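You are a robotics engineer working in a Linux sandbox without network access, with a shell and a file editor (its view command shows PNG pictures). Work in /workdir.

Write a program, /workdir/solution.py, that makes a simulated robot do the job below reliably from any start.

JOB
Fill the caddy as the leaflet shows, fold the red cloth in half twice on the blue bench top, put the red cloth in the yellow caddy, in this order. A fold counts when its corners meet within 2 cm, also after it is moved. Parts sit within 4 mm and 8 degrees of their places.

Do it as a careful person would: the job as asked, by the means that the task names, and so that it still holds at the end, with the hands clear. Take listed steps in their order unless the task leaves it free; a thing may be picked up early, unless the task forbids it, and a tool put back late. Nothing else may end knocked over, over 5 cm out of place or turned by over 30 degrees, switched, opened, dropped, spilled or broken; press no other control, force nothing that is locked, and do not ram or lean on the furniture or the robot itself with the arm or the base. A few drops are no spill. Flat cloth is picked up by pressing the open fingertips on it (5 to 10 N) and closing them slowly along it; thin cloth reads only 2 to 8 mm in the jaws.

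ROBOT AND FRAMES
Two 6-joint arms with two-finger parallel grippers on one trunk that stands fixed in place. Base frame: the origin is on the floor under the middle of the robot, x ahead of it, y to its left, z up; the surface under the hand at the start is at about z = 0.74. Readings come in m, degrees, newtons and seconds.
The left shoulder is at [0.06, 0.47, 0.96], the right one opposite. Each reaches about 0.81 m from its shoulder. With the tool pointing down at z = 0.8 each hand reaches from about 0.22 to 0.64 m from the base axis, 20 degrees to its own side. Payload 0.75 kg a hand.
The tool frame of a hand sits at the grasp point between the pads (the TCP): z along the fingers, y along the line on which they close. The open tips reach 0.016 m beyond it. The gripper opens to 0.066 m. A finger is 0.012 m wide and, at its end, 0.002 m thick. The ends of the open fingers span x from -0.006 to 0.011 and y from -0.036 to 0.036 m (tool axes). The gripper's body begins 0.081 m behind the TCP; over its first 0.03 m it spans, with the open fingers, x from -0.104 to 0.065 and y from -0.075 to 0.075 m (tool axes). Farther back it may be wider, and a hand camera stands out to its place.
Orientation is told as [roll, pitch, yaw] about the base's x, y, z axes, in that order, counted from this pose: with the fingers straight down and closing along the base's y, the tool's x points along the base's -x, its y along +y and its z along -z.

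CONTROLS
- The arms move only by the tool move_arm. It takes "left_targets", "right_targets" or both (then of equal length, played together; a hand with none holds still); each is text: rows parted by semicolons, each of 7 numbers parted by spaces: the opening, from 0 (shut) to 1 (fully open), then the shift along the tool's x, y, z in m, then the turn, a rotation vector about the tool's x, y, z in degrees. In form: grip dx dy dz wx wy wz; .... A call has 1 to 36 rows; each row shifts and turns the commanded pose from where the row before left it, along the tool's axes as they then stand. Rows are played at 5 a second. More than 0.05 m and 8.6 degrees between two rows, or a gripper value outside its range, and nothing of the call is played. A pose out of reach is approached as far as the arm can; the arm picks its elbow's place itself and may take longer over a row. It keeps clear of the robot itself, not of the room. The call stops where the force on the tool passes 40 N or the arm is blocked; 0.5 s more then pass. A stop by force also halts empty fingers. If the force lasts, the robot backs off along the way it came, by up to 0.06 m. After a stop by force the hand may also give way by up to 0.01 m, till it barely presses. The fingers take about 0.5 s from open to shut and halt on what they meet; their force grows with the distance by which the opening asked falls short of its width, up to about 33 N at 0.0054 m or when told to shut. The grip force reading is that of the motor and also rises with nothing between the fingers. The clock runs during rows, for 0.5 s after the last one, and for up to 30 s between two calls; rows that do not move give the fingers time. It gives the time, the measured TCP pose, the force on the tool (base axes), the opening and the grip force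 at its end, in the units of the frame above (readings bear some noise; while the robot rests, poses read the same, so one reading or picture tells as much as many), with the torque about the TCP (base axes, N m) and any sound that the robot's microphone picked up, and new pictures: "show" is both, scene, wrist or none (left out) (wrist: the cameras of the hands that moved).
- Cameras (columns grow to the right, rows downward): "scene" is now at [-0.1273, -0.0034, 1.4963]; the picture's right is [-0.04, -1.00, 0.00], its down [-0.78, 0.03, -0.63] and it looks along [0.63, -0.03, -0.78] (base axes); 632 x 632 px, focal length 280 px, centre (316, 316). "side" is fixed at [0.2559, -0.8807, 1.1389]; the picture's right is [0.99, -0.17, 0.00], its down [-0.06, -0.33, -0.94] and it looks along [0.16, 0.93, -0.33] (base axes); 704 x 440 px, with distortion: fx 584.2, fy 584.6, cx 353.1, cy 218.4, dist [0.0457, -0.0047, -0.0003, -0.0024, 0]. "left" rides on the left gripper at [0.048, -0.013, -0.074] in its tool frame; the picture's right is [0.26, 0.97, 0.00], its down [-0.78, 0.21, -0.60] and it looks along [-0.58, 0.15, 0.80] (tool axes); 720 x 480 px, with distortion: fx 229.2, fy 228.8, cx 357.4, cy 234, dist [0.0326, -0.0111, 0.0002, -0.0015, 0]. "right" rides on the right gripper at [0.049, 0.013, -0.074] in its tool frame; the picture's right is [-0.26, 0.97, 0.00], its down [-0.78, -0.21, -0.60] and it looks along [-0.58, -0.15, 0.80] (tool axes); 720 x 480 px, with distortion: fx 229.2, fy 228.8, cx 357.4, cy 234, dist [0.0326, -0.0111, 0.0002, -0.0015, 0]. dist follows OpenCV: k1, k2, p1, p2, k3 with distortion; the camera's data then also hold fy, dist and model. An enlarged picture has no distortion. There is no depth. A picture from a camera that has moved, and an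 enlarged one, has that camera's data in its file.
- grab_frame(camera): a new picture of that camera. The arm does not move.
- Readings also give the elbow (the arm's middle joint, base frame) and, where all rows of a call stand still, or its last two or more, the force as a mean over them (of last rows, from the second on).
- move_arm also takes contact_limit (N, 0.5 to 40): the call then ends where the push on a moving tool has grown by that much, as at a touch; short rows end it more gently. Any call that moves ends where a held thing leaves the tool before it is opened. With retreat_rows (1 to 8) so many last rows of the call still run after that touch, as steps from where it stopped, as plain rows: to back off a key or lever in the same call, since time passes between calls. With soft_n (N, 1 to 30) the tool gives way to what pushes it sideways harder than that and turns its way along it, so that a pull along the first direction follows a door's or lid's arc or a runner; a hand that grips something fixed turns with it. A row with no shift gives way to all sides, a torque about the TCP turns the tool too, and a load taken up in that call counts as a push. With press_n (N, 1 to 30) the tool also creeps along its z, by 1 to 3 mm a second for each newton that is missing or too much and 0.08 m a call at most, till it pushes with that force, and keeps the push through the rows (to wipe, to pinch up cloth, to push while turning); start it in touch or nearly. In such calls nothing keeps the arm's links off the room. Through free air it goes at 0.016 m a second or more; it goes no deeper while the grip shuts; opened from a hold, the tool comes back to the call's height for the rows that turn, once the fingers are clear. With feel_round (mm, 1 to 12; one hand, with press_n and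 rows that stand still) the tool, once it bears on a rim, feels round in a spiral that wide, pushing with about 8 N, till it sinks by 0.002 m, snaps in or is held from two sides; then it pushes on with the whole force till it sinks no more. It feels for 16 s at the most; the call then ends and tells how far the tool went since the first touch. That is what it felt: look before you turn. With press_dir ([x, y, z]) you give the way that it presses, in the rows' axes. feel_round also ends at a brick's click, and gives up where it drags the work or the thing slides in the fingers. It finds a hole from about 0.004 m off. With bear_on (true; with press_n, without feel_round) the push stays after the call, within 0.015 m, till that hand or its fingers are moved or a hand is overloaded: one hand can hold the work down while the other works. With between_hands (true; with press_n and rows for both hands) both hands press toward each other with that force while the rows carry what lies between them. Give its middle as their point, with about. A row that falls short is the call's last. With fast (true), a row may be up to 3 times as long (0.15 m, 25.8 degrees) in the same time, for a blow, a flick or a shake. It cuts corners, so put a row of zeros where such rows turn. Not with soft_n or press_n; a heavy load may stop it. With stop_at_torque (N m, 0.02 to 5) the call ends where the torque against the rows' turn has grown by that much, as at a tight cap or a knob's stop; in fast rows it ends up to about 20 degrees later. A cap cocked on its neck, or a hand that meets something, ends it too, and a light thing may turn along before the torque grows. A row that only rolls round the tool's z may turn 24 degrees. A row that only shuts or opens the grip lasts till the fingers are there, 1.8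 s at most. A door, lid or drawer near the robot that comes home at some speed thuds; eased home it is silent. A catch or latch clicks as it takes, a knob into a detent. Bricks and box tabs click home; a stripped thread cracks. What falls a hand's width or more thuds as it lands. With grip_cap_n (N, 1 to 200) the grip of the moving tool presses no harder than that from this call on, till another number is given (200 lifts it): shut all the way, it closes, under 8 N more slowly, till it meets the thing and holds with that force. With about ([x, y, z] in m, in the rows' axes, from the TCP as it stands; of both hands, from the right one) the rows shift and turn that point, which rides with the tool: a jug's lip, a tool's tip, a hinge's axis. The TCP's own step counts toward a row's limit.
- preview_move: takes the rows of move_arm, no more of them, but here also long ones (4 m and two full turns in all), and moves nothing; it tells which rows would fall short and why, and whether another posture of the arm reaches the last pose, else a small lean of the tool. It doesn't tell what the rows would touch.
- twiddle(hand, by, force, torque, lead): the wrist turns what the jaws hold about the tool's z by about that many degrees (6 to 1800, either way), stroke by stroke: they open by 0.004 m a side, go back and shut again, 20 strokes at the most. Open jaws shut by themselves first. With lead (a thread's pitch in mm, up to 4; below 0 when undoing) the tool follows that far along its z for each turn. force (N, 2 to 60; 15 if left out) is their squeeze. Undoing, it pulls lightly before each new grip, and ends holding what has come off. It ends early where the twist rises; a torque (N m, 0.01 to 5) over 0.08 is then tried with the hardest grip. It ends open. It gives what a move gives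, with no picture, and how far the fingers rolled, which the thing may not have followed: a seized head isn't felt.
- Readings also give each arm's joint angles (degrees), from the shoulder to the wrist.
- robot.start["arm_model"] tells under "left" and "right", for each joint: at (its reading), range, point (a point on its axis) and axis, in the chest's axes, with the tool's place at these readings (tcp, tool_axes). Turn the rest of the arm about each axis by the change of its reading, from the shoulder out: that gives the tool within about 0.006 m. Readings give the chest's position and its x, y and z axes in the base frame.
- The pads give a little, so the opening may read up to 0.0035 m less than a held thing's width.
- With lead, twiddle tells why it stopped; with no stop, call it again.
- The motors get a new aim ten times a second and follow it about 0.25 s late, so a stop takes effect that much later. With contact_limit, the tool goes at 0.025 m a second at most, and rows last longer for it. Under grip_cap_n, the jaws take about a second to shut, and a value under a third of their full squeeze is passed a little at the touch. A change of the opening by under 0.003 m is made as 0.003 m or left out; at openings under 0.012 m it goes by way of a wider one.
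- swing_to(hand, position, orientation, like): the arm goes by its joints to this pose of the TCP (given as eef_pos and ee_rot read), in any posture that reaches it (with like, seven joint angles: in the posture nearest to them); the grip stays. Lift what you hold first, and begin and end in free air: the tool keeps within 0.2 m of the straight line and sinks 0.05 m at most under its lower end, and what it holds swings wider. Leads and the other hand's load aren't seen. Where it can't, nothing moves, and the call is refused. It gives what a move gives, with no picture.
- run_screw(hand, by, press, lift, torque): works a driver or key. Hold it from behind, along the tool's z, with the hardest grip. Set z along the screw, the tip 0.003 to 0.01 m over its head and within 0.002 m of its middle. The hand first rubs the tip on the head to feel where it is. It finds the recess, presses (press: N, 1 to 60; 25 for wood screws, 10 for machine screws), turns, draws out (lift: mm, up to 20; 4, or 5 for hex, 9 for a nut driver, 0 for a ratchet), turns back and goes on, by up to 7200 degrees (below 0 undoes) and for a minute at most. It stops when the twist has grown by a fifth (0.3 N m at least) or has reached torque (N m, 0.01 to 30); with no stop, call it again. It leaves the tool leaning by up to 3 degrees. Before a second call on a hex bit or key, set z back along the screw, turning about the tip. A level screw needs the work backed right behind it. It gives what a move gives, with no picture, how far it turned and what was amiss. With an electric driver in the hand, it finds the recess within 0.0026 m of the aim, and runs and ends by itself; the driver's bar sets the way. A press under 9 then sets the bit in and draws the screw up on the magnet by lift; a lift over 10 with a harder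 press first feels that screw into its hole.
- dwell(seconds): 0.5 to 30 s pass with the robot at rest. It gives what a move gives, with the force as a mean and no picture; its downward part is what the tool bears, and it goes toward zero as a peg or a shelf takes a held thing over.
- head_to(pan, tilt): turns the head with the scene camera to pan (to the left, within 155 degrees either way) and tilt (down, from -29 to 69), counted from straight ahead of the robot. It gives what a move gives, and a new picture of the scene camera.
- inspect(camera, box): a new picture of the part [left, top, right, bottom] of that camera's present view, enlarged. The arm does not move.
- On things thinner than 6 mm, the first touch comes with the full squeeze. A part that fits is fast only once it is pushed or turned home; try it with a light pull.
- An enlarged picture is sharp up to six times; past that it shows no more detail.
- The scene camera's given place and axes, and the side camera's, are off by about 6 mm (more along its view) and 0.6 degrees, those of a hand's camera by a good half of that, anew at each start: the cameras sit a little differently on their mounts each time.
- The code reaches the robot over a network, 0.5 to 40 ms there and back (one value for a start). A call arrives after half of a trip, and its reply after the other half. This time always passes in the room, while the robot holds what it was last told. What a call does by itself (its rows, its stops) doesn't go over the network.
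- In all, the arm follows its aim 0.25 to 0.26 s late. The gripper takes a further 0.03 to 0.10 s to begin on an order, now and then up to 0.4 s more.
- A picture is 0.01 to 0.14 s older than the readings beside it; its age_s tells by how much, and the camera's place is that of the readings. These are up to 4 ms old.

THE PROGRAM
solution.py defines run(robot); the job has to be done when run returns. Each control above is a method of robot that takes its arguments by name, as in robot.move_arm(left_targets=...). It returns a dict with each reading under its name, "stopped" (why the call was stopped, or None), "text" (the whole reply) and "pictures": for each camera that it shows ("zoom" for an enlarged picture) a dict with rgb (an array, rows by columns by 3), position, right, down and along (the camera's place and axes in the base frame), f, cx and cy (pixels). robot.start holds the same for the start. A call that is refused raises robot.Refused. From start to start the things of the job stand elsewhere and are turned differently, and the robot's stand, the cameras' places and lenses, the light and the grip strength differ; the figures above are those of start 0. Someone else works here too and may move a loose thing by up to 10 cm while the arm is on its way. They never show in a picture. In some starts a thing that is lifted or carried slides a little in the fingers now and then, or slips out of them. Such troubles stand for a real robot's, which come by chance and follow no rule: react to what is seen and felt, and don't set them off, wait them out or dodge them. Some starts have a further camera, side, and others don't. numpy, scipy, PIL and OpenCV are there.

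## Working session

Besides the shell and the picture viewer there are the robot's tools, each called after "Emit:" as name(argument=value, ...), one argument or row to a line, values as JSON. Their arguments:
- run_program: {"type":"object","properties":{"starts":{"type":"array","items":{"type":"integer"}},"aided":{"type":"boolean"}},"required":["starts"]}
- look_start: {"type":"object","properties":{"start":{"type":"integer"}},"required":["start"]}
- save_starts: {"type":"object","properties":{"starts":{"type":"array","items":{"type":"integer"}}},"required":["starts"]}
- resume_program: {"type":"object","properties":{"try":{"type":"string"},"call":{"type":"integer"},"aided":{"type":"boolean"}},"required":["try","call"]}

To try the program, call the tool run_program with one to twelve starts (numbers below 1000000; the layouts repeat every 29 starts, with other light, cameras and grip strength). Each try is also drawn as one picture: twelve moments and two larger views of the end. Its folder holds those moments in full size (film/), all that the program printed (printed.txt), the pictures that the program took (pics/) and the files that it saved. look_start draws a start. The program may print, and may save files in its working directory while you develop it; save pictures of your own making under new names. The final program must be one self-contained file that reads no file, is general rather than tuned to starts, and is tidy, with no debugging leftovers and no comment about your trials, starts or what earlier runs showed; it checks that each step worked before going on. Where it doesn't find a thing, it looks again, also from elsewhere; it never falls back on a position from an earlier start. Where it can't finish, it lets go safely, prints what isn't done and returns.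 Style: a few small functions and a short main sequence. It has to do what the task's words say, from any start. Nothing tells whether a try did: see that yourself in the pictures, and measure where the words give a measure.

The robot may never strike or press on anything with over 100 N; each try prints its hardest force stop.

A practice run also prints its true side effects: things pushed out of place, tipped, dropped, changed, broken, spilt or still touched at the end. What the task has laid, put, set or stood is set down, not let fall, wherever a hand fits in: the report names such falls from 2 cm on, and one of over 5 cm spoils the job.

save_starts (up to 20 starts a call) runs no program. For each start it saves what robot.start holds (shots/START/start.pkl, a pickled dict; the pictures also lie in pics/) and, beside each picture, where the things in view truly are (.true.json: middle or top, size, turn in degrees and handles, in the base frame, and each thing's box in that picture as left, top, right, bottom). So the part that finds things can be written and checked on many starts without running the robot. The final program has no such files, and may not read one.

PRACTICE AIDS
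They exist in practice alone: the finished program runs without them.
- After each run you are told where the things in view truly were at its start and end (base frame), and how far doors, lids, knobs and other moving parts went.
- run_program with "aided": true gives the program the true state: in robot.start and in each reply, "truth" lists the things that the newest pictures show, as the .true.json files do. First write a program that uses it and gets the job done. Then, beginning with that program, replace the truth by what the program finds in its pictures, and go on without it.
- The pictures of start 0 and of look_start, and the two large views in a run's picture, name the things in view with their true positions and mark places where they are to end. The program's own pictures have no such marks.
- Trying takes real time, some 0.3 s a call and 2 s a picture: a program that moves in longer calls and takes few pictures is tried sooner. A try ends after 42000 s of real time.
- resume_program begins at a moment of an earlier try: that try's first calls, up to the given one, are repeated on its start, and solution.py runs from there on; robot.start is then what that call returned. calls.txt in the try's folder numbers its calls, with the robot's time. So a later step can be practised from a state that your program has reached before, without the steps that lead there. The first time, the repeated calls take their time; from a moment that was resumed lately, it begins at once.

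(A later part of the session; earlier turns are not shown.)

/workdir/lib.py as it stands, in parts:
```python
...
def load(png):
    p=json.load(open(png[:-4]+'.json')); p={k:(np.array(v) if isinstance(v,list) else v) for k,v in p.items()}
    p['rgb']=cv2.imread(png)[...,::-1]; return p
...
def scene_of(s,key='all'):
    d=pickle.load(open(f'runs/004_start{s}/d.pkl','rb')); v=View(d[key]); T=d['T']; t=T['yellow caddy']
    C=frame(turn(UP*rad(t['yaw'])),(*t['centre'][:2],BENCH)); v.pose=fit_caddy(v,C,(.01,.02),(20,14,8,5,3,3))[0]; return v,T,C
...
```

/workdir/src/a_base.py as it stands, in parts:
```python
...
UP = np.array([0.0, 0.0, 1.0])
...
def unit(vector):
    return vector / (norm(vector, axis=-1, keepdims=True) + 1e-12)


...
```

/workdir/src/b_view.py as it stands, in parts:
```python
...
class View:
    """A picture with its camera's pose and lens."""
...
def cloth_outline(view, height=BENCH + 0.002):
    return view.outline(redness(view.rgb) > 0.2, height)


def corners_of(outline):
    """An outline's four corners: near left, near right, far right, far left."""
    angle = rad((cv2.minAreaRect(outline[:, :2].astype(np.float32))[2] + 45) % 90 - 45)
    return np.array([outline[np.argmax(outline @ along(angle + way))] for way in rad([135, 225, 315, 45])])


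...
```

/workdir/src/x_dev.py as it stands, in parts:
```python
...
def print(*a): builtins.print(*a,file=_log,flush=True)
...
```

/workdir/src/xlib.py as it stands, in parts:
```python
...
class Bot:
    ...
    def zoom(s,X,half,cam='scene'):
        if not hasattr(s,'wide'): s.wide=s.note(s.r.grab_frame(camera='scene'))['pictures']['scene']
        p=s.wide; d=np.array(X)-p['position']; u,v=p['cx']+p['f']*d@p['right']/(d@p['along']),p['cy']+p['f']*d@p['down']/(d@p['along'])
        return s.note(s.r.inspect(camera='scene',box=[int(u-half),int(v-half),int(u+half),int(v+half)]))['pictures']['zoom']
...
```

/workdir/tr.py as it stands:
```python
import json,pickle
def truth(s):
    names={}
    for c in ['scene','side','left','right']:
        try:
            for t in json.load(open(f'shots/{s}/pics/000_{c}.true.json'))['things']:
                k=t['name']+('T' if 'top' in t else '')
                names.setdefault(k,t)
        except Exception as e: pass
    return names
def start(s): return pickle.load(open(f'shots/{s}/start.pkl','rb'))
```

```bash
cd /workdir && cat src/d_fill.py src/x_dev.py src/x_cloth.py src/e8.py src/e11.py; cat mk.sh lg.sh mont.py
```

```text
# ---------------------------------------------------------------- filling the caddy

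CARRY = 0.135                       # how far a part is lifted to pass over the others


def corners_round(part, pose, margin):
    reach = part.radius + margin
    return apply(pose, list(itertools.product((-reach, reach), (-reach, reach), (-0.01, part.height + 0.005))))


def seat(caddy, part):
    """A part's pose in its hole; its x is the way that the label faces."""
    return caddy @ frame(turn(UP * -np.pi / 2), (*HOLES[part.name][:2], FLOOR))


def grasp(part, foot, yaw, tilt):
    return tool_pose(foot + UP * part.grip, yaw, tilt)


def work_area(cell):
    y = cell.caddy[1, 3]
    return np.array(list(itertools.product((0.2, 0.7), (y - 0.36, y + 0.5), (BENCH, BENCH + 0.12))))


def overview(cell):
    """A scene picture of the work area; if the caddy has been moved, it is found anew."""
    for arm in cell.arms:
        arm.park()
    view, corners = cell.scene(work_area(cell)), caddy_corners(cell.caddy)
    eye, _, met = fit_caddy(view, cell.caddy, (0.003, 0.005))
    keep('over',view,cell.right,PARTS[0],T=dict(TRUTH),G=getattr(cell,'G',None)) #DEV
    print('over',met.sum(),np.abs(view.pixel(corners, eye) - view.pixel(corners)).max().round(1)) #DEV
    if met.sum() < 80 or np.abs(view.pixel(corners, eye) - view.pixel(corners)).max() > 3:
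        survey(cell)
        view = cell.scene(work_area(cell))
    return view


def seated(cell, part):
    """Whether a part's cap shows where it belongs."""
    goal = seat(cell.caddy, part)
    view = cell.scene(corners_round(part, goal, 0.03))
    cover = coverage(view, colours(view) == part.cap, goal[None],
                     np.linspace(part.cap_foot + 0.003, part.height, 5), np.linspace(-0.6, 0.6, 5) * part.cap_radius)
    print('seated',part.name,cover,err(cell,part,goal)) #DEV
    return cover[0] > 0.3


def lookouts(cell, view):
    """Pictures to search in, each with its camera: the scene's, then the hands' from above."""
    yield view, cell.scene
    for arm, y in ((cell.right, cell.caddy[1, 3]), (cell.left, cell.caddy[1, 3] + 0.35)):
        point = np.array([0.3, np.clip(y, arm.shoulder[1] - 0.4, arm.shoulder[1] + 0.4), 1.1])
        arm.swing(tool_pose(point, 0, rad(15)))
        yield arm.look(work_area(cell)), arm.look
        arm.park()


def locate(cell, view, part):
    """A part's pose, and whether the way that its label faces is known."""
    for view, camera in lookouts(cell, view):
        for score, pose in find_part(view, part):
            close = camera(corners_round(part, pose, 0.03))
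            standing = pose[2, 2] > 0.5
            pose, share = fit_part(close, part, pose, (0.012, 0.012, 0.003, 0.003, 0.003) if standing else
                                   (0.008, 0.008, 0.012, 0.1, 0.1))
            keep('cand',close,cell.right,part,fit=pose,G=getattr(cell,'G',None)) #DEV
            print('cand',part.name,round(score,2),round(share,2),standing,pose[:3,3]) #DEV
            if share > 0.47 and not standing:
                raise Trouble(f"the {part.name} is lying")
            if share > 0.47:
                way = label_heading(close, part, pose[:3, 3]) if part.label else 0
                hidden = heading(pose[:3, 3] - close.pose[:3, 3])
                return frame(turn(UP * (hidden if way is None else way)), pose[:3, 3]), way is not None
    raise Trouble(f"the {part.name} isn't in view")


def awkwardness(arm, part, foot, yaw, tilt):
    """How awkward it is to hold a standing part in this way; inf if the arm can't."""
    pose = grasp(part, foot, yaw, tilt)
    swerve, stretch = np.arccos(np.cos(yaw - arm.bearing(foot))), arm.stretch(shifted(pose, UP * 0.04))
    if swerve > rad(160) - 2 * tilt * (tilt > rad(20)) or stretch > STRETCH:
        return np.inf
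    to_eye = unit(((pose @ arm.mount)[:3, 3] - foot)[:2])
    ways = [(seat(arm.cell.caddy, other)[:3, 3] - foot)[:2] for other in PARTS[:PARTS.index(part)]]
    hidden = any(norm(way) < 0.055 and unit(way) @ to_eye > 0.7 for way in ways)
    return tilt + swerve * (0.05 + tilt) + 10 * max(0, stretch - 0.555) + hidden * (0.1 if part.label else 1)


def plan(arm, part, pose, goal, tilts, slack):
    """The least awkward way to take a part and set it down within `slack` of the goal's turn:
    (awkwardness, tilt, yaw to take, yaw to set down)."""
    yaws, spin = rad(np.arange(0, 360, 10)), heading(goal[:, 0]) - heading(pose[:, 0])
    amiss = np.where(np.cos(yaws[:, None] - yaws) < np.cos(slack) - 1e-6, np.inf, 0)
    ways = []
    for tilt in rad(tilts):
        taking, setting = (np.array([awkwardness(arm, part, at[:3, 3], yaw + more, tilt) for yaw in yaws])
                           for at, more in ((pose, 0), (goal, spin)))
        costs = taking[:, None] + setting + amiss
        i, j = np.unravel_index(costs.argmin(), costs.shape)
        ways.append((costs[i, j], tilt, yaws[i], yaws[j] + spin))
    return min(ways)


def free_spots(cell, view):
    """Points of the bench and of the caddy's bay with nothing near them."""
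    tones = colours(view)
    bench = np.array(list(itertools.product(np.arange(0.28, 0.56, 0.02), np.arange(-0.7, 0.3, 0.02), [BENCH])))
    bay = apply(cell.caddy, list(itertools.product((-0.09, -0.06, -0.03), (-0.08, -0.04, 0, 0.04, 0.08), [FLOOR])))
    round_them = [along(angle) * reach for angle in rad(np.arange(0, 360, 20)) for reach in (0.01, 0.022, 0.034)]
    return np.concatenate([spots[sample(np.float32(tones == colour), view.pixel(spots[:, None] + round_them)).min(1) > 0.5]
                           for spots, colour in ((bench, "bench"), (bay, "yellow"))])


def choose_move(cell, spots, part, pose, known):
    """Arm, goal and way: into the hole if that can be done, else to a better place on the bench."""
    goal, foot = seat(cell.caddy, part), pose[:3, 3]
    for arm in (cell.right, cell.left) * known:
        way = plan(arm, part, pose, goal, range(0, 31, 5), 0 if part.label else np.pi)
        if way[0] < np.inf and (arm is cell.right or arm.stretch(grasp(part, goal[:3, 3], way[3], way[1])) < 0.56):
            return arm, goal, way
    top = UP * (part.grip + 0.04)
    arm = min(cell.arms, key=lambda arm: arm.least_tilt(foot + top) + (arm is cell.left) * 0.1)
    leans = np.array([(max(arm.least_tilt(at + top) for at in (foot, spot)), cell.right.least_tilt(spot + top)) for spot in spots])
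    costs = leans.sum(1) + np.abs(norm(spots - cell.right.shoulder, axis=1) - 0.47) + 0.2 * norm(spots - foot, axis=1)
    for i in np.argsort(costs)[:np.isfinite(costs).sum()]:
        goal = frame(turn(UP * heading(cell.lenses["scene"].told[:3, 3] - spots[i])), spots[i])
        way = plan(arm, part, pose, goal, np.degrees(leans[i, 0]) + np.arange(0, 7, 2), np.pi if known else 1)
        if way[0] < np.inf:
            return arm, goal, way
    raise Trouble(f"no arm can move the {part.name}")


def take(arm, part, pose, yaw, tilt):
    """Grip a standing part by its cap and lift it."""
    hover = grasp(part, pose[:3, 3], yaw, tilt) @ frame(origin=(0, 0, -0.055))
    arm.swing(arm.raised(hover, 0.06))
    arm.grip = 2 * part.cap_radius / 0.066 + 0.33
    arm.move(hover)
    view = arm.look(corners_round(part, pose, 0.025))
    seen, share = fit_part(view, part, pose, (0.015, 0.015, 0.009, 0.02, 0.02))
    keep('take',view,arm,part,fit=seen,guess=pose) #DEV
    print('take',part.name,arm.side,round(share,2),(gap(pose,seen)*U).round(1)) #DEV
    if share < 0.45:
        raise Trouble(f"the {part.name} is no longer there")
    goal = grasp(part, seen[:3, 3] + (seen[:3, 2] - UP) * part.grip, yaw, tilt)
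    arm.move(goal @ frame(origin=(0, 0, -0.012)), step=0.02)
    arm.settle(goal, 0.0025, 3)
    arm.jaws(0, 0, grip_cap_n=25)
    say(arm,'shut',goal) #DEV
    if not 2 * part.cap_radius - 0.005 < arm.reading("finger_gap") < 2 * part.radius + 0.004:
        raise Trouble(f"the fingers missed the {part.name}")
    hand = arm.hand()
    arm.held = inv(hand) @ frame(pose[:3, :3], seen[:3, 3])
    arm.move(shifted(hand, UP * 0.034), arm.raised(hand, CARRY), step=0.015)


def sight_held(arm, part, sightings, points=()):
    """Measure how the part lies in the fingers, in a picture that also holds the points.
    Reflections and edges behind it can mislead, so the sighting nearest to the others counts."""
    hand = arm.hand()
    view = arm.look([*corners_round(part, hand @ arm.held, 0.02), *points])
    pose, share = fit_part(view, part, hand @ arm.held, (0.004, 0.004, 0.004, 0.03, 0.03))
    slid, more = fit_part(view, part, hand @ arm.held, (0.008, 0.008, 0.015, 0.25, 0.25))
    print('held',round(share,2),round(more,2),(twist(inv(hand@arm.held)@pose)*U).round(1),(twist(inv(hand@arm.held)@slid)*U).round(1),'foot',(apply(inv(hand),pose[:3,3])*1e3).round(1)) #DEV
    keep('held',view,arm,part,fit=pose,guess=hand@arm.held) #DEV
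    if max(share, more) < 0.45:
        raise Trouble(f"the {part.name} isn't seen in the fingers")
    if more > share + 0.12:
        sightings.clear()
        pose = slid
    sightings.insert(0, inv(hand) @ pose)
    arm.held = min(sightings, key=lambda held: sum(norm((held - other)[:3, 3]) for other in sightings))
    return view


def sight_hole(arm, part, sightings):
    """Look at the held part over the caddy. Gives its seat, as the arm would go to it."""
    caddy = arm.cell.caddy
    view = sight_held(arm, part, sightings, corners_round(part, seat(caddy, part), 0.04)[::2] + UP * RIM)
    eye, _, met = fit_caddy(view, caddy)
    print('hole',met.sum(),(gap(view.pose,eye)*U).round(1)) #DEV
    if met.sum() < 40:
        raise Trouble(f"the hole for the {part.name} isn't in sight")
    return seat(view.pose @ inv(eye) @ caddy, part)


def upright(arm, goal, yaw):
    """The tool's pose, at about that yaw, that stands the held part on the goal."""
    pose = goal @ inv(arm.held)
    return goal @ frame(turn(UP * (yaw + np.pi / 2 - heading(pose[:, 1])))) @ inv(arm.held)


def lower(arm, goal, mouth):
    """Lower the held part's foot to the goal, or till it meets something; it is brought dead on line
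    at the height of the hole's mouth. Gives the height that is left."""
    lagging, foot = 0, (arm.hand() @ arm.held)[:3, 3]
    for _ in range(40):
        miss, height = goal[:3, 3] - foot, foot[2] - goal[2, 3]
        if height < 0.001 or lagging > 0.0045:
            break
        inside = height < mouth - 0.005
        off_line = 0 < height - mouth < 0.005 and norm(miss[:2]) > 0.0006 and lagging < 0.002
        drop = min(height, 0.005) if inside else 0 if off_line else 0.002
        due = foot + arm.creep(arm.held[:3, 3], np.r_[miss[:2] * (0 if inside else 0.8), -drop])
        foot = (arm.hand() @ arm.held)[:3, 3]
        lagging = max(0, 0.9 * lagging + foot[2] - due[2])
        print('  low',((foot-goal[:3,3])*1e3).round(1),drop,round(lagging*1e3,1),arm.reading('force')) #DEV
    return foot[2] - goal[2, 3]


def let_go(arm):
    """Open a little and withdraw."""
    arm.jaws(*(np.linspace(0.003, 0.011, 3) + min(arm.reading("finger_gap"), 0.055)) / 0.066)
    arm.held, hand = None, arm.hand()
    arm.move(arm.raised(hand, 0.035), arm.raised(hand, 0.09), step=0.015)


def insert(arm, part, yaw):
    """Put the held part into its hole."""
    goal, mouth = seat(arm.cell.caddy, part), RIM - FLOOR
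    arm.carry(arm.raised(upright(arm, goal, yaw), CARRY))
    for attempt in range(4):
        sightings = [arm.held]
        for height in (0.055, 0.035 - 0.004 * attempt, 0.012):
            arm.move(arm.raised(upright(arm, goal, yaw), mouth + height), step=0.015)
            goal = sight_hole(arm, part, sightings)
        left = lower(arm, goal, mouth)
        print('left',part.name,round(left*1e3,1)) #DEV
        if left < 0.012:
            return let_go(arm)
        arm.move(arm.raised(arm.hand(), 0.03), step=0.01)
    raise Trouble(f"the {part.name} doesn't go into its hole")


def stand(arm, part, goal, yaw):
    """Stand the held part on the bench."""
    arm.carry(arm.raised(upright(arm, goal, yaw), CARRY))
    sightings = [arm.held]
    for height in (0.05, 0.025):
        arm.move(arm.raised(upright(arm, goal, yaw), height), step=0.015)
        with contextlib.suppress(Trouble):
            sight_held(arm, part, sightings)
    arm.move(shifted(upright(arm, goal, yaw), UP * 0.014), step=0.015)
    lower(arm, shifted(goal, UP * -0.02), -1)
    let_go(arm)


def recover(arm, part, spots):
    """After a mishap: stand what the hand still holds on a free spot, and withdraw."""
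    hand = arm.hand()
    if arm.held is None or arm.reading("finger_gap") < 0.008:
        return let_go(arm)
    arm.move(arm.raised(hand, 0.034), arm.raised(hand, 0.08), step=0.015)
    for spot in sorted(spots, key=lambda spot: norm(spot - hand[:3, 3])):
        if arm.reaches(shifted(upright(arm, frame(origin=spot), arm.bearing(spot)), UP * 0.04)):
            return stand(arm, part, frame(origin=spot), arm.bearing(spot))
    raise Trouble(f"there is no place to put the {part.name} down")


def stow(cell, part):
    """Bring a part into its hole, by way of the bench where it has to be turned or handed over."""
    view = overview(cell)
    for _ in range(7):
        spots, (pose, known) = free_spots(cell, view), locate(cell, view, part)
        print('loc',part.name,pose[:3,3],known,err(cell,part,pose)) #DEV
        arm, goal, (_, tilt, yaw, end_yaw) = choose_move(cell, spots, part, pose, known)
        print('plan',arm.side,goal[:3,3],np.degrees([tilt,yaw,end_yaw]).round()) #DEV
        direct = np.allclose(goal, seat(cell.caddy, part))
        try:
            take(arm, part, pose, yaw, tilt)
            insert(arm, part, end_yaw) if direct else stand(arm, part, goal, end_yaw)
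        except Trouble as trouble:
            print(f"{trouble}; trying again")
            recover(arm, part, spots)
        view = overview(cell)
        if direct and seated(cell, part):
            return
    raise Trouble(f"the {part.name} isn't in its hole")


def fill(cell):
    for part in PARTS:
        stow(cell, part)


import pickle
np.set_printoptions(precision=3,suppress=True,linewidth=170)
TRUTH={}
import builtins
_log=open('log.txt','w')
def print(*a): builtins.print(*a,file=_log,flush=True)
_call=Cell.call
def _note(r):
    for t in r.get('truth') or []: TRUTH[t['name']+('T' if 'top' in t else '')]=t
def _spy(self,control,**a):
    r=_call(self,control,**a); _note(r)
    if r.get('stopped'): print('STOP',r['time_s'],r['stopped'])
    extra=[l for l in r['text'].split('\n') if not l.startswith(('left_','right_','time_s','chest','head pan','truth','left joints','right joints','stopped','stops so')) and l.strip()]
    if extra and control in ('move_arm','swing_to'): print('TEXT',r.get('time_s'),' | '.join(extra)[:260])
    return r
Cell.call=_spy
U=np.repeat([1e3,57.3],3)
TAB=np.array([[0.455, -0.2, 0.384, 0.258], [0.51, -0.227, 0.398, 0.266], [0.509, -0.284, 0.399, 0.239], [0.534, -0.249, 0.385, 0.236], [0.44, -0.045, 0.404, 0.432], [0.511, -0.257, 0.401, 0.272], [0.56, -0.494, 0.455, 0.02], [0.455, -0.35, 0.384, 0.06], [0.557, -0.21, 0.459, 0.298], [0.496, -0.358, 0.41, 0.104], [0.455, -0.2, 0.41, 0.204], [0.471, -0.299, 0.384, 0.208], [0.474, -0.45, 0.415, 0.072], [0.505, -0.15, 0.447, 0.284], [0.455, -0.3, 0.387, 0.146], [0.487, -0.394, 0.405, 0.165], [0.507, -0.344, 0.383, 0.118], [0.455, -0.2, 0.415, 0.232], [0.51, -0.259, 0.407, 0.264], [0.481, -0.324, 0.418, 0.088], [0.539, -0.256, 0.397, 0.171], [0.447, -0.406, 0.377, 0.079], [0.526, -0.317, 0.388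, 0.114], [0.48, -0.354, 0.385, 0.134], [0.483, -0.216, 0.386, 0.219], [0.455, -0.2, 0.403, 0.221], [0.473, -0.22, 0.414, 0.266], [0.488, -0.237, 0.413, 0.227], [0.565, -0.34, 0.419, 0.154]])
def layout():
    return int(np.argmin(norm(TAB-[*TRUTH['yellow caddy']['centre'][:2],*TRUTH['red cloth']['centre'][:2]],axis=1)))
def say(arm,tag='',goal=None):
    H=arm.hand()
    print(tag,arm.side[0],'t',arm.cell.reply['time_s'],H[:3,3],'' if goal is None else (gap(goal,H)*U).round(1),'F',arm.reading('force'),'gap',arm.reading('finger_gap'),arm.reading('gripper_force'))
def to_scene(cell):
    t=TRUTH['yellow caddy']; return cell.caddy@inv(frame(turn(UP*rad(t['yaw'])),(*t['centre'][:2],BENCH)))
def cloth(cell,tag='',pic=True):
    if not hasattr(cell,'cbox'):
        m=np.array(TRUTH['red cloth']['centre']); cell.cbox=m+np.array([[-.2,.25,0],[.2,-.25,0],[.2,.25,.12],[-.2,-.25,0]])
    if pic: cell.scene(cell.cbox)
    t=TRUTH['red cloth']; c=apply(cell.G,t['own_corners'])
    print(tag,'cloth',(c-[0,0,.74]).__mul__(1000).round().astype(int).tolist(),t['top_z'],t.get('lies_open')); return c

def guarded(f):
    def run(robot):
        try: f(robot)
        except Exception:
            import traceback; print(traceback.format_exc()[-700:])
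    return run
N={'purple':'purple capped bottle','blue':'blue capped bottle','green':'green capped bottle','red':'red capped bottle','spirit':'small spirit bottle','thermometer':'thermometer case','marker':'black labelling marker'}
D=[]
def keep(tag,v,arm,part,**more):
    D.append(dict(tag=tag,k=part.name,rgb=cv2.imencode('.png',v.rgb.astype(np.uint8))[1],pose=v.pose,focal=v.focal,centre=v.centre,dist=v.dist,hand=arm.hand(),truth=dict(TRUTH.get(N[part.name],{})),caddy=arm.cell.caddy,**more))
    pickle.dump(D[-1],open('d.pkl','ab'))
def err(cell,part,pose):
    t=TRUTH.get(N[part.name])
    if not t: return ''
    return ((apply(pose,UP*part.height/2)-apply(cell.G,t['centre']))*1e3).round(1),round((np.degrees(heading(pose[:,0])-heading(cell.G[:,0]))-t['yaw']+90+180)%360-180),t['tilt']
def at_tip(point,yaw,tilt=0): return tool_pose(point,yaw,tilt)@inv(TIP)
def fit_tilt(arm,pts,yaw,lo=0):
    return next(t for t in rad(np.arange(lo,70,2)) if all(arm.stretch(at_tip(p,yaw,t))<.58 for p in pts))
def see(cell,tag=''):
    m=np.array(TRUTH['red cloth']['centre'])
    if not hasattr(cell,'cbox'): cell.cbox=m+np.array([[-.2,.25,0],[.2,-.25,0],[.2,.25,.12],[-.2,-.25,0]])
    o=cloth_outline(cell.scene(cell.cbox)); cloth(cell,tag,False); return o
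def sight_cloth(arm,o):
    v=arm.look(); before=arm.hand()
    pose,info,met=fit_outline(v,o)
    arm.learn_eye(pose,info); print('sight',arm.side,met.sum(),len(met),(gap(before,arm.hand())*U).round(1))
def pinch(cell,poses,o,op=1.0,n=6,steps=6):
    for a,P in poses.items():
        a.swing(shifted(P,UP*.14)); a.jaws(1)
        if o is not None: sight_cloth(a,o)
        a.jaws(op)
    light={}
    for a,P in poses.items(): light[a]=a.press(P,n); say(a,'press',P)
    cell.play({a:[(a.aim,g) for g in np.linspace(op,0,steps+1)[1:]] for a in poses})
    for a,P in poses.items(): say(a,'shut',P)
    cell.play({a:[(light[a],0)] for a in poses})
def rolled(P,d,u=None,roll=0):
    T=P@TIP
    return frame((np.eye(3) if u is None else turn(np.cross(UP,u)*roll))@T[:3,:3],T[:3,3]+d)@inv(TIP)
def release(cell,path,u):
    cell.play({a:[(a.aim,.15),(a.aim,.3)] for a in path})
    cell.move({a:[shifted(p[-1],u*.02+UP*.02),shifted(p[-1],u*.02+UP*.12)] for a,p in path.items()},step=.02)
    for a in path: a.park()
def fold1(cell,op,inset,pull,x0=.47,x1=.29,hang=.135):
    L,R=cell.arms; o=see(cell); c=corners_of(o); c[:,2]=BENCH+.001
    X=unit(c[3]+c[2]-c[0]-c[1]); Y=np.cross(UP,X); hx=heading(X)
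    A=(c[1]+c[2])/2+Y*inset; B=(c[0]+c[3])/2-Y*inset; M=(A+B)/2; shift=X*(x0-M[0])
    H={L:at_tip(B,hx-np.pi/2,fit_tilt(L,[B+shift+UP*.17],hx-np.pi/2)),R:at_tip(A,hx+np.pi/2,fit_tilt(R,[A+shift+UP*.17],hx+np.pi/2))}
    pinch(cell,H,o,op)
    H={L:shifted(H[L],Y*pull/2),R:shifted(H[R],-Y*pull/2)}
    cell.move({a:[rolled(P,UP*.02),rolled(P,UP*.17),rolled(P,UP*.17+shift)] for a,P in H.items()},step=.02)
    cloth(cell,'up'); print([a.reading('finger_gap') for a in H],norm((L.hand()@TIP-R.hand()@TIP)[:3,3])-norm(A-B))
    path={a:[rolled(P,shift-X*(x0-x1)*s+UP*h,-X,rad(15)*s) for s,h in ((0,hang),(.2,hang-.012),(.4,hang*.72),(.6,hang*.48),(.8,hang*.25),(1,.008))] for a,P in H.items()}
    cell.move(path,step=.02)
    release(cell,path,-X)
    return see(cell,'fold1')
def begin(robot,arms=(0,1)):
    cell=Cell(robot); _note(robot.start); k=layout(); survey(cell); cell.G=to_scene(cell)
    for i in arms: calibrate(cell.arms[i]); cell.arms[i].park()
    return cell,k
def test(cell,a,g,yaw,op=1,n=8,h=.045,tag=''):
    P=at_tip(np.r_[g[:2],BENCH+.001],yaw,fit_tilt(a,[g],yaw)); pinch(cell,{a:P},None,op,n)
    a.move(shifted(P,UP*h),step=.02); a.look(); cloth(cell,tag+' lifted',h>.05); print(a.reading('finger_gap'))
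    a.move(shifted(P,UP*.006),step=.02); a.jaws(.3,.6,op); a.move(shifted(P,UP*.1)); a.park()
@guarded
def run(robot):
    cell,k=begin(robot); L,R=cell.arms
    o=fold1(cell,.7,.02,.012,x0=.48,x1=.31)
    for a,var in zip((L,R,L),{16:'acf',12:'bdf',19:'eaf',22:'deg'}[k]):
        c=corners_of(o); Y=unit(c[3]-c[2]); X=np.cross(Y,UP); hx=heading(X)
        q,W=(c[3],-Y) if a is L else (c[2],Y); D=unit(W-X)
        if var=='a': test(cell,a,q+W*(.023-.006)-X*.02,hx,.7,tag=var)
        if var=='b': test(cell,a,q+W*(.033-.006)-X*.02,hx,1,tag=var)
        if var=='c': test(cell,a,q+W*.05-X*.02,hx,1,22,tag=var)
        if var=='d': test(cell,a,q+D*(.033-.004),heading(D)+(np.pi/2 if a is L else -np.pi/2),1,tag=var)
        if var=='e': test(cell,a,q+D*.03,heading(D)+(np.pi if a is L else 0),1,tag=var)
        if var in 'fg':
            m=(c[2]+c[3])/2; near=o[(abs((o-m)@Y)<.01)&((o-m)@X>-.05)]; m=near.mean(0); op=1 if var=='g' else .7
            test(cell,a,m-X*(.033*op-.006),hx-np.pi/2,op,h=.09,tag=var)
        o=see(cell)
@guarded
def run(robot):
    cell=Cell(robot); _note(robot.start); survey(cell)
    if TRUTH: cell.G=to_scene(cell)
    for a in cell.arms: calibrate(a); a.park()
    fill(cell)
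#!/bin/bash
cd /workdir; cat src/a_base.py src/b_view.py src/b_item.py src/c_arm.py $(for f in "$@"; do echo src/$f.py; done) > solution.py; python3 -m py_compile solution.py; date
#!/bin/bash
# lg.sh run pattern
for d in /workdir/runs/$1*; do echo "== $(basename $d)"; grep -E "$2" $d/log.txt | sed 's/array//g' | cut -c1-${3:-170}; done
import sys,glob,cv2,numpy as np
# usage: mont.py runglob[,runglob] pattern cols size [first last]
runs,pat,cols,sz=sys.argv[1],sys.argv[2],int(sys.argv[3]),int(sys.argv[4])
fs=[]
for rg in runs.split(','):
  for run in sorted(glob.glob('runs/'+rg)):
    f=sorted(f for p in pat.split(',') for f in glob.glob(f'{run}/pics/*{p}*.png')+glob.glob(f'{run}/*{p}*.png') if '/000_' not in f)
    if len(sys.argv)>5: f=f[int(sys.argv[5]):(int(sys.argv[6]) or None)]
    fs+=f
ims=[]
for f in fs:
    im=cv2.imread(f); k=sz/im.shape[1]; im=cv2.resize(im,None,fx=k,fy=k,interpolation=cv2.INTER_AREA)
    cv2.putText(im,f.split('/')[1][9:]+':'+f.split('/')[-1][:-4],(3,14),0,0.45,(0,0,0),3)
    cv2.putText(im,f.split('/')[1][9:]+':'+f.split('/')[-1][:-4],(3,14),0,0.45,(0,255,255),1); ims.append(im)
rows=[ims[i:i+cols] for i in range(0,len(ims),cols)]
W=np.zeros((sum(max(i.shape[0] for i in r) for r in rows),cols*sz,3),np.uint8); y=0
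for r in rows:
    for j,im in enumerate(r): W[y:y+im.shape[0],j*sz:j*sz+im.shape[1]]=im
    y+=max(i.shape[0] for i in r)
cv2.imwrite('v/a.png',W); print(len(ims),W.shape)
```

```bash
cd /workdir && ls runs | tail -60 | tr '\n' ' '; cat lib.py | head -60; cat src/e9.py src/e10.py src/e7.py
```

```text
007_start4 008_start8 009_start0 009_start1 009_start12 009_start2 009_start21 009_start4 009_start7 010_start16 010_start21 010_start7 010_start9 011_start12 011_start16 011_start19 011_start22 012_start12 012_start16 012_start19 012_start22 013_start21 013_start23 014_start21 014_start23 015_start1 015_start21 015_start4 016_start1 016_start21 016_start4 016_start8 017_start4 017_start40 017_start41 017_start42 017_start43 017_start44 017_start45 017_start46 017_start47 017_start8 018_start4 018_start41 018_start44 018_start45 018_start47 018_start8 019_start4 019_start41 019_start42 019_start44 019_start45 019_start8 020_start42 020_start44 020_start48 020_start49 020_start50 020_start51 import sys,pickle,glob,json,time
sys.path.insert(0,'/workdir')
exec(open('/workdir/src/a_base.py').read()+open('/workdir/src/b_view.py').read()+open('/workdir/src/b_item.py').read())
from tr import *
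np.set_printoptions(precision=2,suppress=True,linewidth=170)
def load(png):
    p=json.load(open(png[:-4]+'.json')); p={k:(np.array(v) if isinstance(v,list) else v) for k,v in p.items()}
    p['rgb']=cv2.imread(png)[...,::-1]; return p
def mk(d):
    v=View.__new__(View); v.rgb=d['rgb'].astype(np.float32); v.pose=v.told=d['pose']; v.focal=d['focal']; v.centre=d['centre']; v.dist=d['dist']; return v
def draw(im,px,col=(255,0,0)):
    for p in px.reshape(-1,2):
        if np.isfinite(p).all(): cv2.circle(im,(int(p[0]*16),int(p[1]*16)),14,col,-1,cv2.LINE_AA,4)
def sheet(ims,cols,f='v/a.png'):
    h=max(i.shape[0] for i in ims); w=max(i.shape[1] for i in ims); W=np.zeros((h*-(-len(ims)//cols),w*cols,3),np.uint8)
    for j,i in enumerate(ims): W[j//cols*h:j//cols*h+i.shape[0],j%cols*w:j%cols*w+i.shape[1]]=i
    cv2.imwrite(f,W[...,::-1])
PP={p.name:p for p in PARTS}
N={'purple':'purple capped bottle','blue':'blue capped bottle','green':'green capped bottle','red':'red capped bottle','spirit':'small spirit bottle','thermometer':'thermometer case','marker':'black labelling marker'}
def scene_of(s,key='all'):
    d=pickle.load(open(f'runs/004_start{s}/d.pkl','rb')); v=View(d[key]); T=d['T']; t=T['yellow caddy']
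    C=frame(turn(UP*rad(t['yaw'])),(*t['centre'][:2],BENCH)); v.pose=fit_caddy(v,C,(.01,.02),(20,14,8,5,3,3))[0]; return v,T,C
S4=(1,2,3,4,6,8,13,15,17,21,23,28)

def kept(run):
    out=[]; f=open(f'runs/{run}/d.pkl','rb')
    while True:
        try: d=pickle.load(f)
        except EOFError: return out
        d['rgb']=cv2.imdecode(d['rgb'],1); out.append(d)
N={'purple':'purple capped bottle','blue':'blue capped bottle','green':'green capped bottle','red':'red capped bottle','spirit':'small spirit bottle','thermometer':'thermometer case','marker':'black labelling marker'}
D=[]
def keep(tag,v,arm,k):
    D.append(dict(tag=tag,k=k,rgb=v.rgb.astype(np.uint8),pose=v.pose,focal=v.focal,centre=v.centre,dist=v.dist,hand=arm.hand(),truth=dict(TRUTH[N[k]]),G=arm.cell.G,caddy=arm.cell.caddy))
    pickle.dump(D,open('d.pkl','wb'))
def around(p,h,r=.03): return p+np.array(list(itertools.product((-r,r),(-r,r),(-.005,h+.005))))
@guarded
def run(robot):
    cell=Cell(robot); _note(robot.start); survey(cell); cell.G=to_scene(cell); R=cell.right
    calibrate(R); R.park()
    for k in ('purple','blue','spirit','thermometer','marker'):
        t=TRUTH[N[k]]; foot=apply(cell.G,[*t['centre'][:2],t['foot_top_z'][0]]); h=t['size'][2]
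        keep('scene',cell.scene(around(foot,h)),R,k)
        g=foot+UP*(h-.008); hole=apply(cell.caddy,[*HOLES[k][:2],FLOOR])
        tilt=max(R.least_tilt(g+UP*.035),R.least_tilt(hole+UP*(h+.035)))
        P=tool_pose(g,R.bearing(g),tilt); pre=P@frame(origin=(0,0,-.06))
        R.swing(shifted(pre,UP*.04-along(R.bearing(g))*.02)); R.jaws(.7); R.move(pre); R.settle(pre)
        keep('pre',R.look(around(foot,h)),R,k); 
        R.move(P,step=.02); R.settle(P); keep('at',R.look(),R,k)
        R.jaws(0,0,0,0,0,grip_cap_n=20); say(R,k+' shut',P)
        up=shifted(P,UP*.035); high=shifted(P,UP*.11-along(R.bearing(g))*(.05 if h>.1 else 0))
        R.move(up,high,step=.02); say(R,'up',high)
        bay=apply(cell.caddy,[-.04,0,RIM+.02]); B=tool_pose(bay+UP*(h-.008),R.bearing(bay),tilt)
        R.move(shifted(B,UP*.06),B); keep('bay',R.look(around(bay,h)),R,k); print(TRUTH[N[k]])
        keep('bayscene',cell.scene(around(bay,h)),R,k)
        Q=tool_pose(hole+UP*(h-.008),R.bearing(hole),tilt)
        R.move(shifted(B,UP*.07),shifted(Q,UP*.11),shifted(Q,UP*.04))
        v=R.sight(around(hole,h,.06)); R.settle(shifted(Q,UP*.036),.0007); keep('hole',R.look(around(hole,h*.7)),R,k); say(R,'hole',Q); print(TRUTH[N[k]],apply(inv(cell.G),hole))
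        for z in (.028,.022,.012,.002):
            R.move(shifted(Q,UP*z),step=.003); say(R,f'down{z}',Q)
        keep('in',R.look(around(hole,h)),R,k)
        R.jaws((R.reading('finger_gap')+.012)/.066); R.move(shifted(Q,UP*.06),step=.02); R.look(); print(TRUTH[N[k]]); R.park()
@guarded
def run(robot):
    cell=Cell(robot); R=cell.right; R.park(); L=[]
    for r in (.40,.55):
        b=rad(25); P=tool_pose(R.shoulder*[1,1,0]+along(b)*r+UP*.93,b); R.swing(P)
        for name,d in (('down',-UP),('out',along(b)),('left',along(b+np.pi/2)),('in',-along(b)),('right',-along(b+np.pi/2)),('up',UP)):
            for i,s in enumerate([.008,.008,.002,.002,.001,.001,.001,.0005,.0005,.0005]):
                cell.play({R:[(shifted(R.aim,d*s),1)]}); q=R.angles(); a=R.solve(R.aim,q); p=R.read()
                if i in (1,4): cell.call('dwell',seconds=.6)
                L.append((r,name,s,a,q,R.angles(),p,R.read(),R.aim))
    pickle.dump(L,open('d.pkl','wb'))
def test(cell,a,g,yaw,op=1,n=8):
    P=at_tip(np.r_[g[:2],BENCH+.002],yaw,fit_tilt(a,[g],yaw)); pinch(cell,{a:P},None,op,n)
    a.move(shifted(P,UP*.06),step=.02); a.look(); cloth(cell,'lifted',False); print(a.reading('finger_gap'))
    a.move(shifted(P,UP*.006),step=.02); a.jaws(.3,.6,op); a.move(shifted(P,UP*.1)); a.park()
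@guarded
def run(robot):
    cell,k=begin(robot); L,R=cell.arms
    o=fold1(cell,*{16:(.7,.02,.01),12:(1,.02,.01),19:(.6,.012,.004),22:(.7,.03,.02)}[k])
    c=corners_of(o); Y=unit(c[3]-c[2]); X=np.cross(Y,UP); hx=heading(X)
    if k in (16,12):
        test(cell,L,c[3]-Y*.045-X*.015,hx)
        test(cell,R,c[2]+Y*.018-X*.018,hx+rad(135))
    else:
        test(cell,L,c[3]-Y*.015-X*.015,hx+rad(45))
        test(cell,R,c[2]+Y*.02-X*.02,hx+rad(90))
    see(cell)
```

View /workdir/start0/pics/000_scene.png

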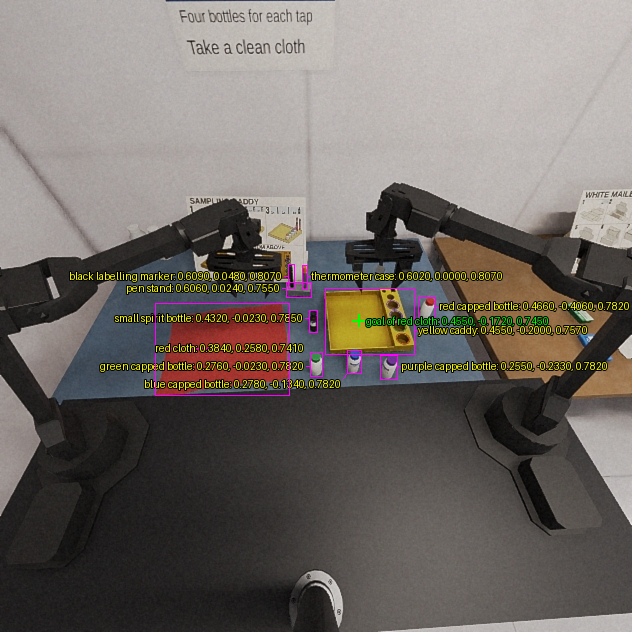

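```bash
cd /workdir && ./lg.sh 012 'cloth|^\[|^0' 150 | head -70; python3 mont.py '012_start16,012_start22' zoom 5 360 5 15
```

```text
== 012_start12
 cloth [[267, 272, 1], [270, -110, 2], [569, -116, 1], [566, 266, 1]] 0.743 1.0
up cloth [[486, 269, 41], [488, -112, 39], [495, -122, 41], [496, 258, 39]] 0.927 0.1
[0.0022, 0.0026] 0.00929482090672401
fold1 cloth [[439, 277, 1], [447, -105, 1], [448, -113, 2], [446, 266, 2]] 0.759 0.53
b lifted cloth [[443, 294, 1], [457, -73, 1], [456, -86, 2], [435, 261, 74]] 0.814 0.52
0.0107
 cloth [[442, 297, 1], [457, -73, 1], [456, -86, 2], [447, 294, 3]] 0.759 0.53
d lifted cloth [[443, 276, 1], [446, -60, 40], [441, -65, 73], [452, 268, 2]] 0.813 0.47
0.0022
 cloth [[443, 276, 1], [459, -77, 1], [455, -103, 5], [452, 268, 2]] 0.758 0.51
f lifted cloth [[449, 278, 1], [460, -75, 1], [467, -103, 1], [460, 267, 1]] 0.759 0.52
0.0004
 cloth [[469, 280, 1], [472, -76, 1], [478, -104, 1], [482, 267, 1]] 0.759 0.53
== 012_start16
 cloth [[238, 314, 1], [221, -68, 2], [518, -89, 1], [536, 292, 1]] 0.743 1.0
up cloth [[489, 296, 42], [459, -85, 37], [466, -97, 39], [493, 282, 39]] 0.927 0.08
[0.0021, 0.0021] 0.010246192727882353
fold1 cloth [[440, 304, 1], [432, -78, 1], [434, -88, 2], [447, 293, 2]] 0.759 0.53
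a lifted cloth [[444, 324, 1], [440, -52, 1], [442, -64, 2], [443, 295, 66]] 0.806 0.53
0.0014
 cloth [[444, 325, 1], [440, -52, 1], [442, -64, 2], [450, 314, 2]] 0.758 0.53
c lifted cloth [[454, 295, 1], [434, -75, 1], [427, -27, 18], [470, 268, 1]] 0.796 0.52
0.0119
 cloth [[454, 295, 1], [434, -79, 1], [445, -41, 8], [470, 268, 1]] 0.774 0.53
f lifted cloth [[463, 295, 1], [439, -82, 1], [474, -65, 1], [503, 188, 1]] 0.846 0.47
0.0021
 cloth [[465, 295, 1], [439, -82, 1], [474, -64, 1], [502, 186, 1]] 0.773 0.5
== 012_start19
 cloth [[257, 271, 1], [274, -111, 2], [573, -108, 1], [556, 274, 1]] 0.743 1.0
up cloth [[475, 281, 46], [492, -98, 39], [498, -109, 42], [484, 265, 43]] 0.93 0.1
[0.0023, 0.0026] 0.003910382272688306
fold1 cloth [[426, 282, 1], [451, -100, 1], [451, -110, 2], [434, 270, 2]] 0.759 0.53
e lifted cloth [[414, 289, 52], [460, -71, 1], [464, -76, 3], [423, 281, 50]] 0.803 0.47
0.0029
 cloth [[410, 301, 5], [460, -71, 1], [464, -76, 3], [420, 293, 5]] 0.759 0.51
a lifted cloth [[422, 277, 1], [469, -96, 1], [462, -54, 82], [431, 269, 4]] 0.84 0.48
0.0023
 cloth [[422, 278, 1], [470, -95, 1], [444, -84, 19], [431, 269, 4]] 0.767 0.51
f lifted cloth [[441, 277, 1], [477, -101, 1], [519, -28, 9], [485, 211, 1]] 0.847 0.47
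0.0023
 cloth [[442, 276, 2], [478, -99, 1], [518, -26, 8], [484, 213, 1]] 0.773 0.51
== 012_start22
 cloth [[222, 291, 1], [274, -89, 2], [571, -57, 1], [520, 321, 1]] 0.743 1.0
up cloth [[462, 314, 53], [512, -55, 62], [522, -62, 68], [482, 303, 54]] 0.949 0.16
[0.0021, 0.0024] 1.9374585574771785e-05
fold1 cloth [[407, 316, 1], [463, -59, 1], [465, -68, 2], [421, 305, 1]] 0.758 0.53
d lifted cloth [[394, 295, 42], [461, -36, 1], [461, -47, 2], [407, 284, 43]] 0.806 0.49
0.0032
 cloth [[397, 321, 1], [461, -35, 1], [461, -47, 2], [416, 315, 1]] 0.762 0.52
15 (1080, 1800, 3)
```

View /workdir/v/a.png

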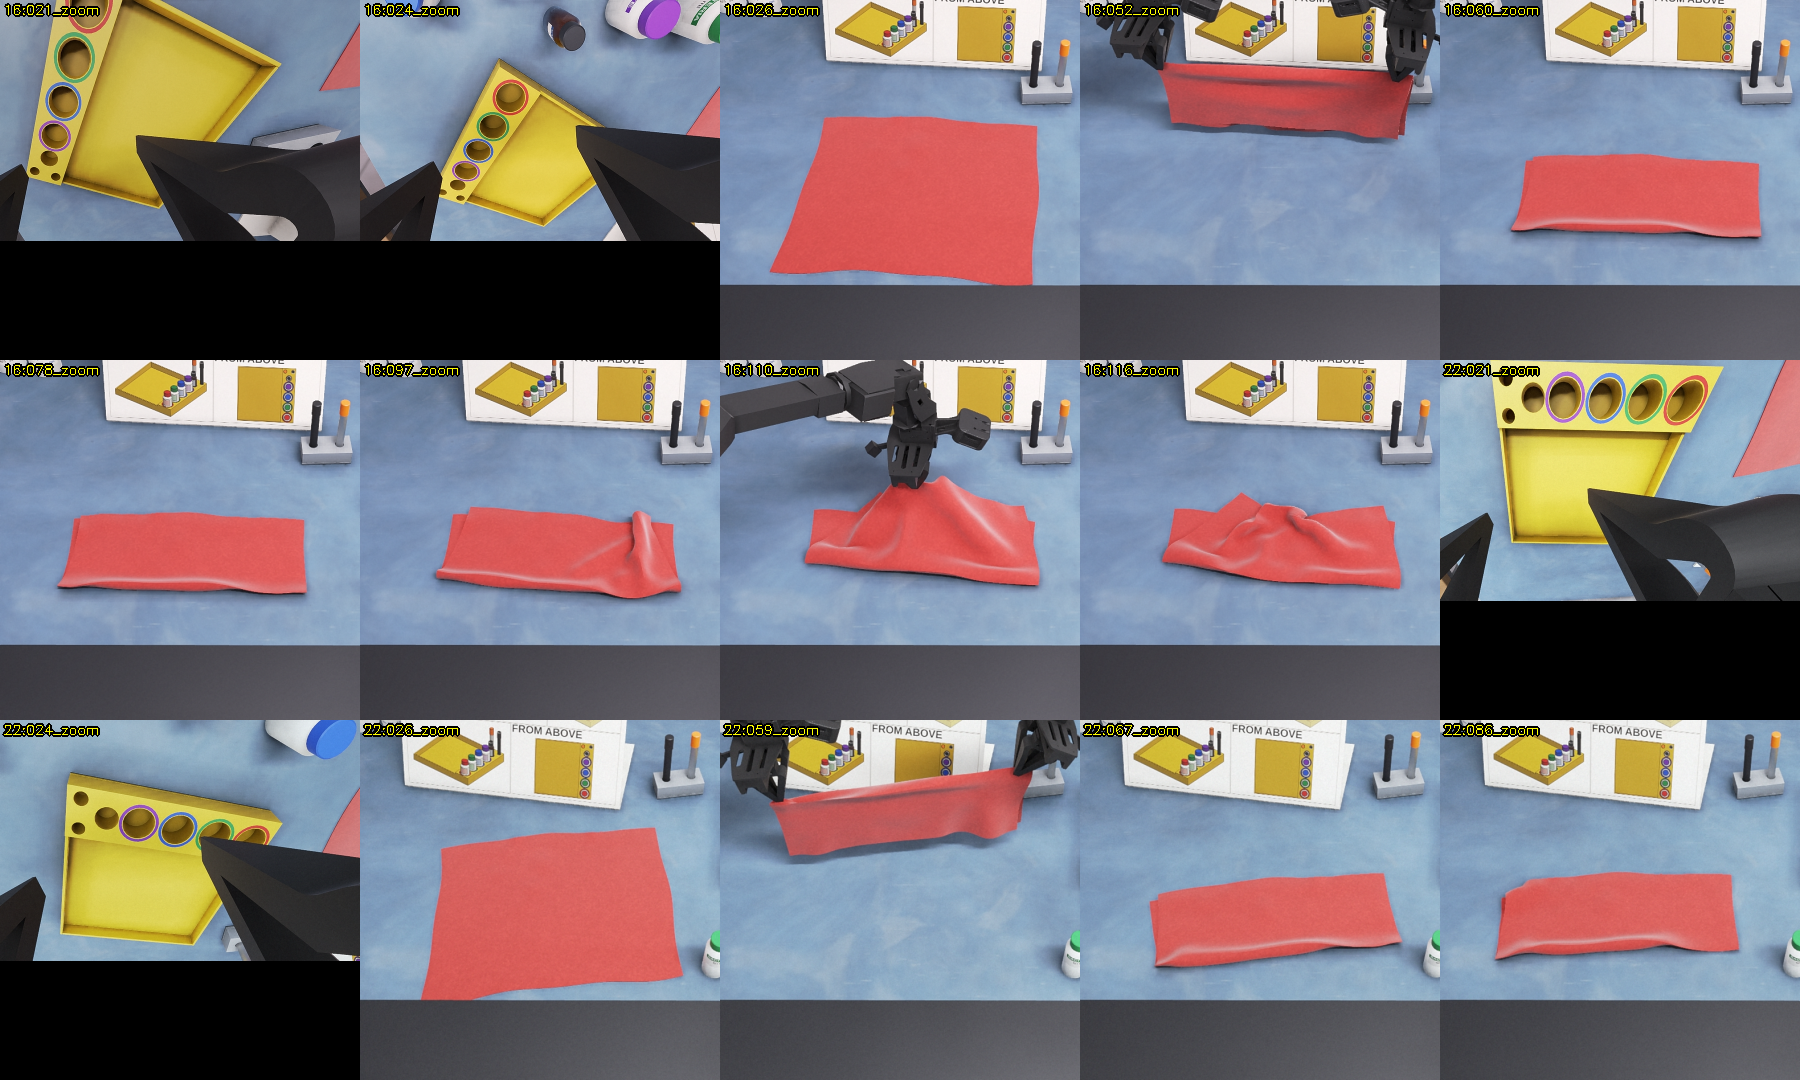

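```bash
cd /workdir && cat > t15.py <<'E'
from lib import *
for s in (1,3,15,21,23):
    v,T,C=scene_of(s); o=cloth_outline(v); c=corners_of(o)
    X=unit(c[3]+c[2]-c[0]-c[1]); M=c.mean(0); Y=unit(c[0]+c[3]-c[1]-c[2]); N_=np.cross(Y,UP)
    x=(o-M)@N_; y=(o-M)@Y
    print(s,'far ',[int(round(1e3*x[(abs(y-t)<.004)&(x>0)].mean())) for t in np.arange(-.16,.161,.02)])
    print(s,'near',[int(round(1e3*x[(abs(y-t)<.004)&(x<0)].mean())) for t in np.arange(-.16,.161,.02)])
    print((c-np.array(T['red cloth']['own_corners']))[:,:2].ravel()*1e3)
E
python3 t15.py; tail -5 runs/012_start22/log.txt | cut -c1-200
```

```text
                                         ~~~~~~~~^^^^^^^^^^^
  File "solution.py", line 591, in fit_tilt
    return next(t for t in rad(np.arange(lo,70,2)) if all(arm.reaches(at_tip(p,yaw,t),.58) for p in pts))
StopIteration
/workdir/t15.py:6: RuntimeWarning: Mean of empty slice.
  print(s,'far ',[int(round(1e3*x[(abs(y-t)<.004)&(x>0)].mean())) for t in np.arange(-.16,.161,.02)])
numpy/_core/_methods.py:144: RuntimeWarning: invalid value encountered in scalar divide
  ret = ret.dtype.type(ret / rcount)
Traceback (most recent call last):
  File "/workdir/t15.py", line 6, in <module>
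    print(s,'far ',[int(round(1e3*x[(abs(y-t)<.004)&(x>0)].mean())) for t in np.arange(-.16,.161,.02)])
                        ~~~~~^^^^^^^^^^^^^^^^^^^^^^^^^^^^^^^^^^^^^
ValueError: cannot convert float NaN to integer
```

```bash
cd /workdir && cat > t15.py <<'E'
from lib import *
for s in (16,22,19,12):
    f=[f for f in sorted(glob.glob(f'runs/012_start{s}/pics/*zoom.png'))][7]
    v=View(load(f)); o=cloth_outline(v); c=corners_of(o)
    X=unit(c[3]+c[2]-c[0]-c[1]); M=c.mean(0); Y=unit(c[0]+c[3]-c[1]-c[2]); N_=np.cross(Y,UP)
    x=(o-M)@N_; y=(o-M)@Y
    t=np.arange(-.18,.181,.02)
    a,b=(np.array([1e3*x[(abs(y-t)<.004)&(x*k>0.1)].mean() for t in t]) for k in (1,-1))
    print(s,a.round(),b.round(),(a+b).round(),sep='\n')
E
python3 t15.py 2>&1 | grep -v Warn
```

```text
16
[151. 151. 152. 152. 152. 153. 154. 156. 159. 161. 160. 159. 158. 156. 155. 155. 154. 153. 123.]
[-150. -152. -153. -150. -147. -144. -143. -143. -143. -143. -142. -140. -140. -140. -143. -146. -149. -151. -150.]
[  1.  -1.  -0.   2.   5.   9.  11.  14.  16.  18.  19.  19.  18.  16.  12.   9.   5.   2. -27.]
22
[149. 150. 150. 149. 150. 151. 152. 154. 157. 158. 157. 156. 155. 151. 150. 150. 149. 147. 125.]
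[-150. -153. -153. -151. -149. -147. -145. -145. -146. -146. -145. -144. -143. -144. -147. -151. -150. -147. -145.]
[ -1.  -3.  -3.  -2.   1.   4.   7.   8.  11.  12.  12.  12.  12.   7.   3.  -1.  -1.   0. -20.]
19
[147. 148. 149. 149. 149. 150. 151. 154. 157. 159. 158. 158. 156. 153. 152. 153. 152. 150. 127.]
[-126. -151. -151. -149. -147. -144. -143. -142. -142. -142. -141. -140. -139. -139. -141. -145. -147. -149. -148.]
[ 21.  -2.  -2.  -1.   2.   6.   8.  12.  15.  17.  18.  18.  17.  14.  11.   8.   5.   2. -21.]
12
[154. 155. 155. 154. 155. 156. 158. 160. 163. 164. 164. 163. 162. 158. 157. 158. 158. 155. 126.]
[-153. -155. -155. -153. -150. -148. -146. -146. -146. -146. -145. -144. -142. -143. -145. -148. -151. -153. -153.]
[  1.  -0.   0.   1.   4.   8.  12.  14.  17.  18.  19.  20.  20.  15.  12.   9.   7.   2. -26.]
```

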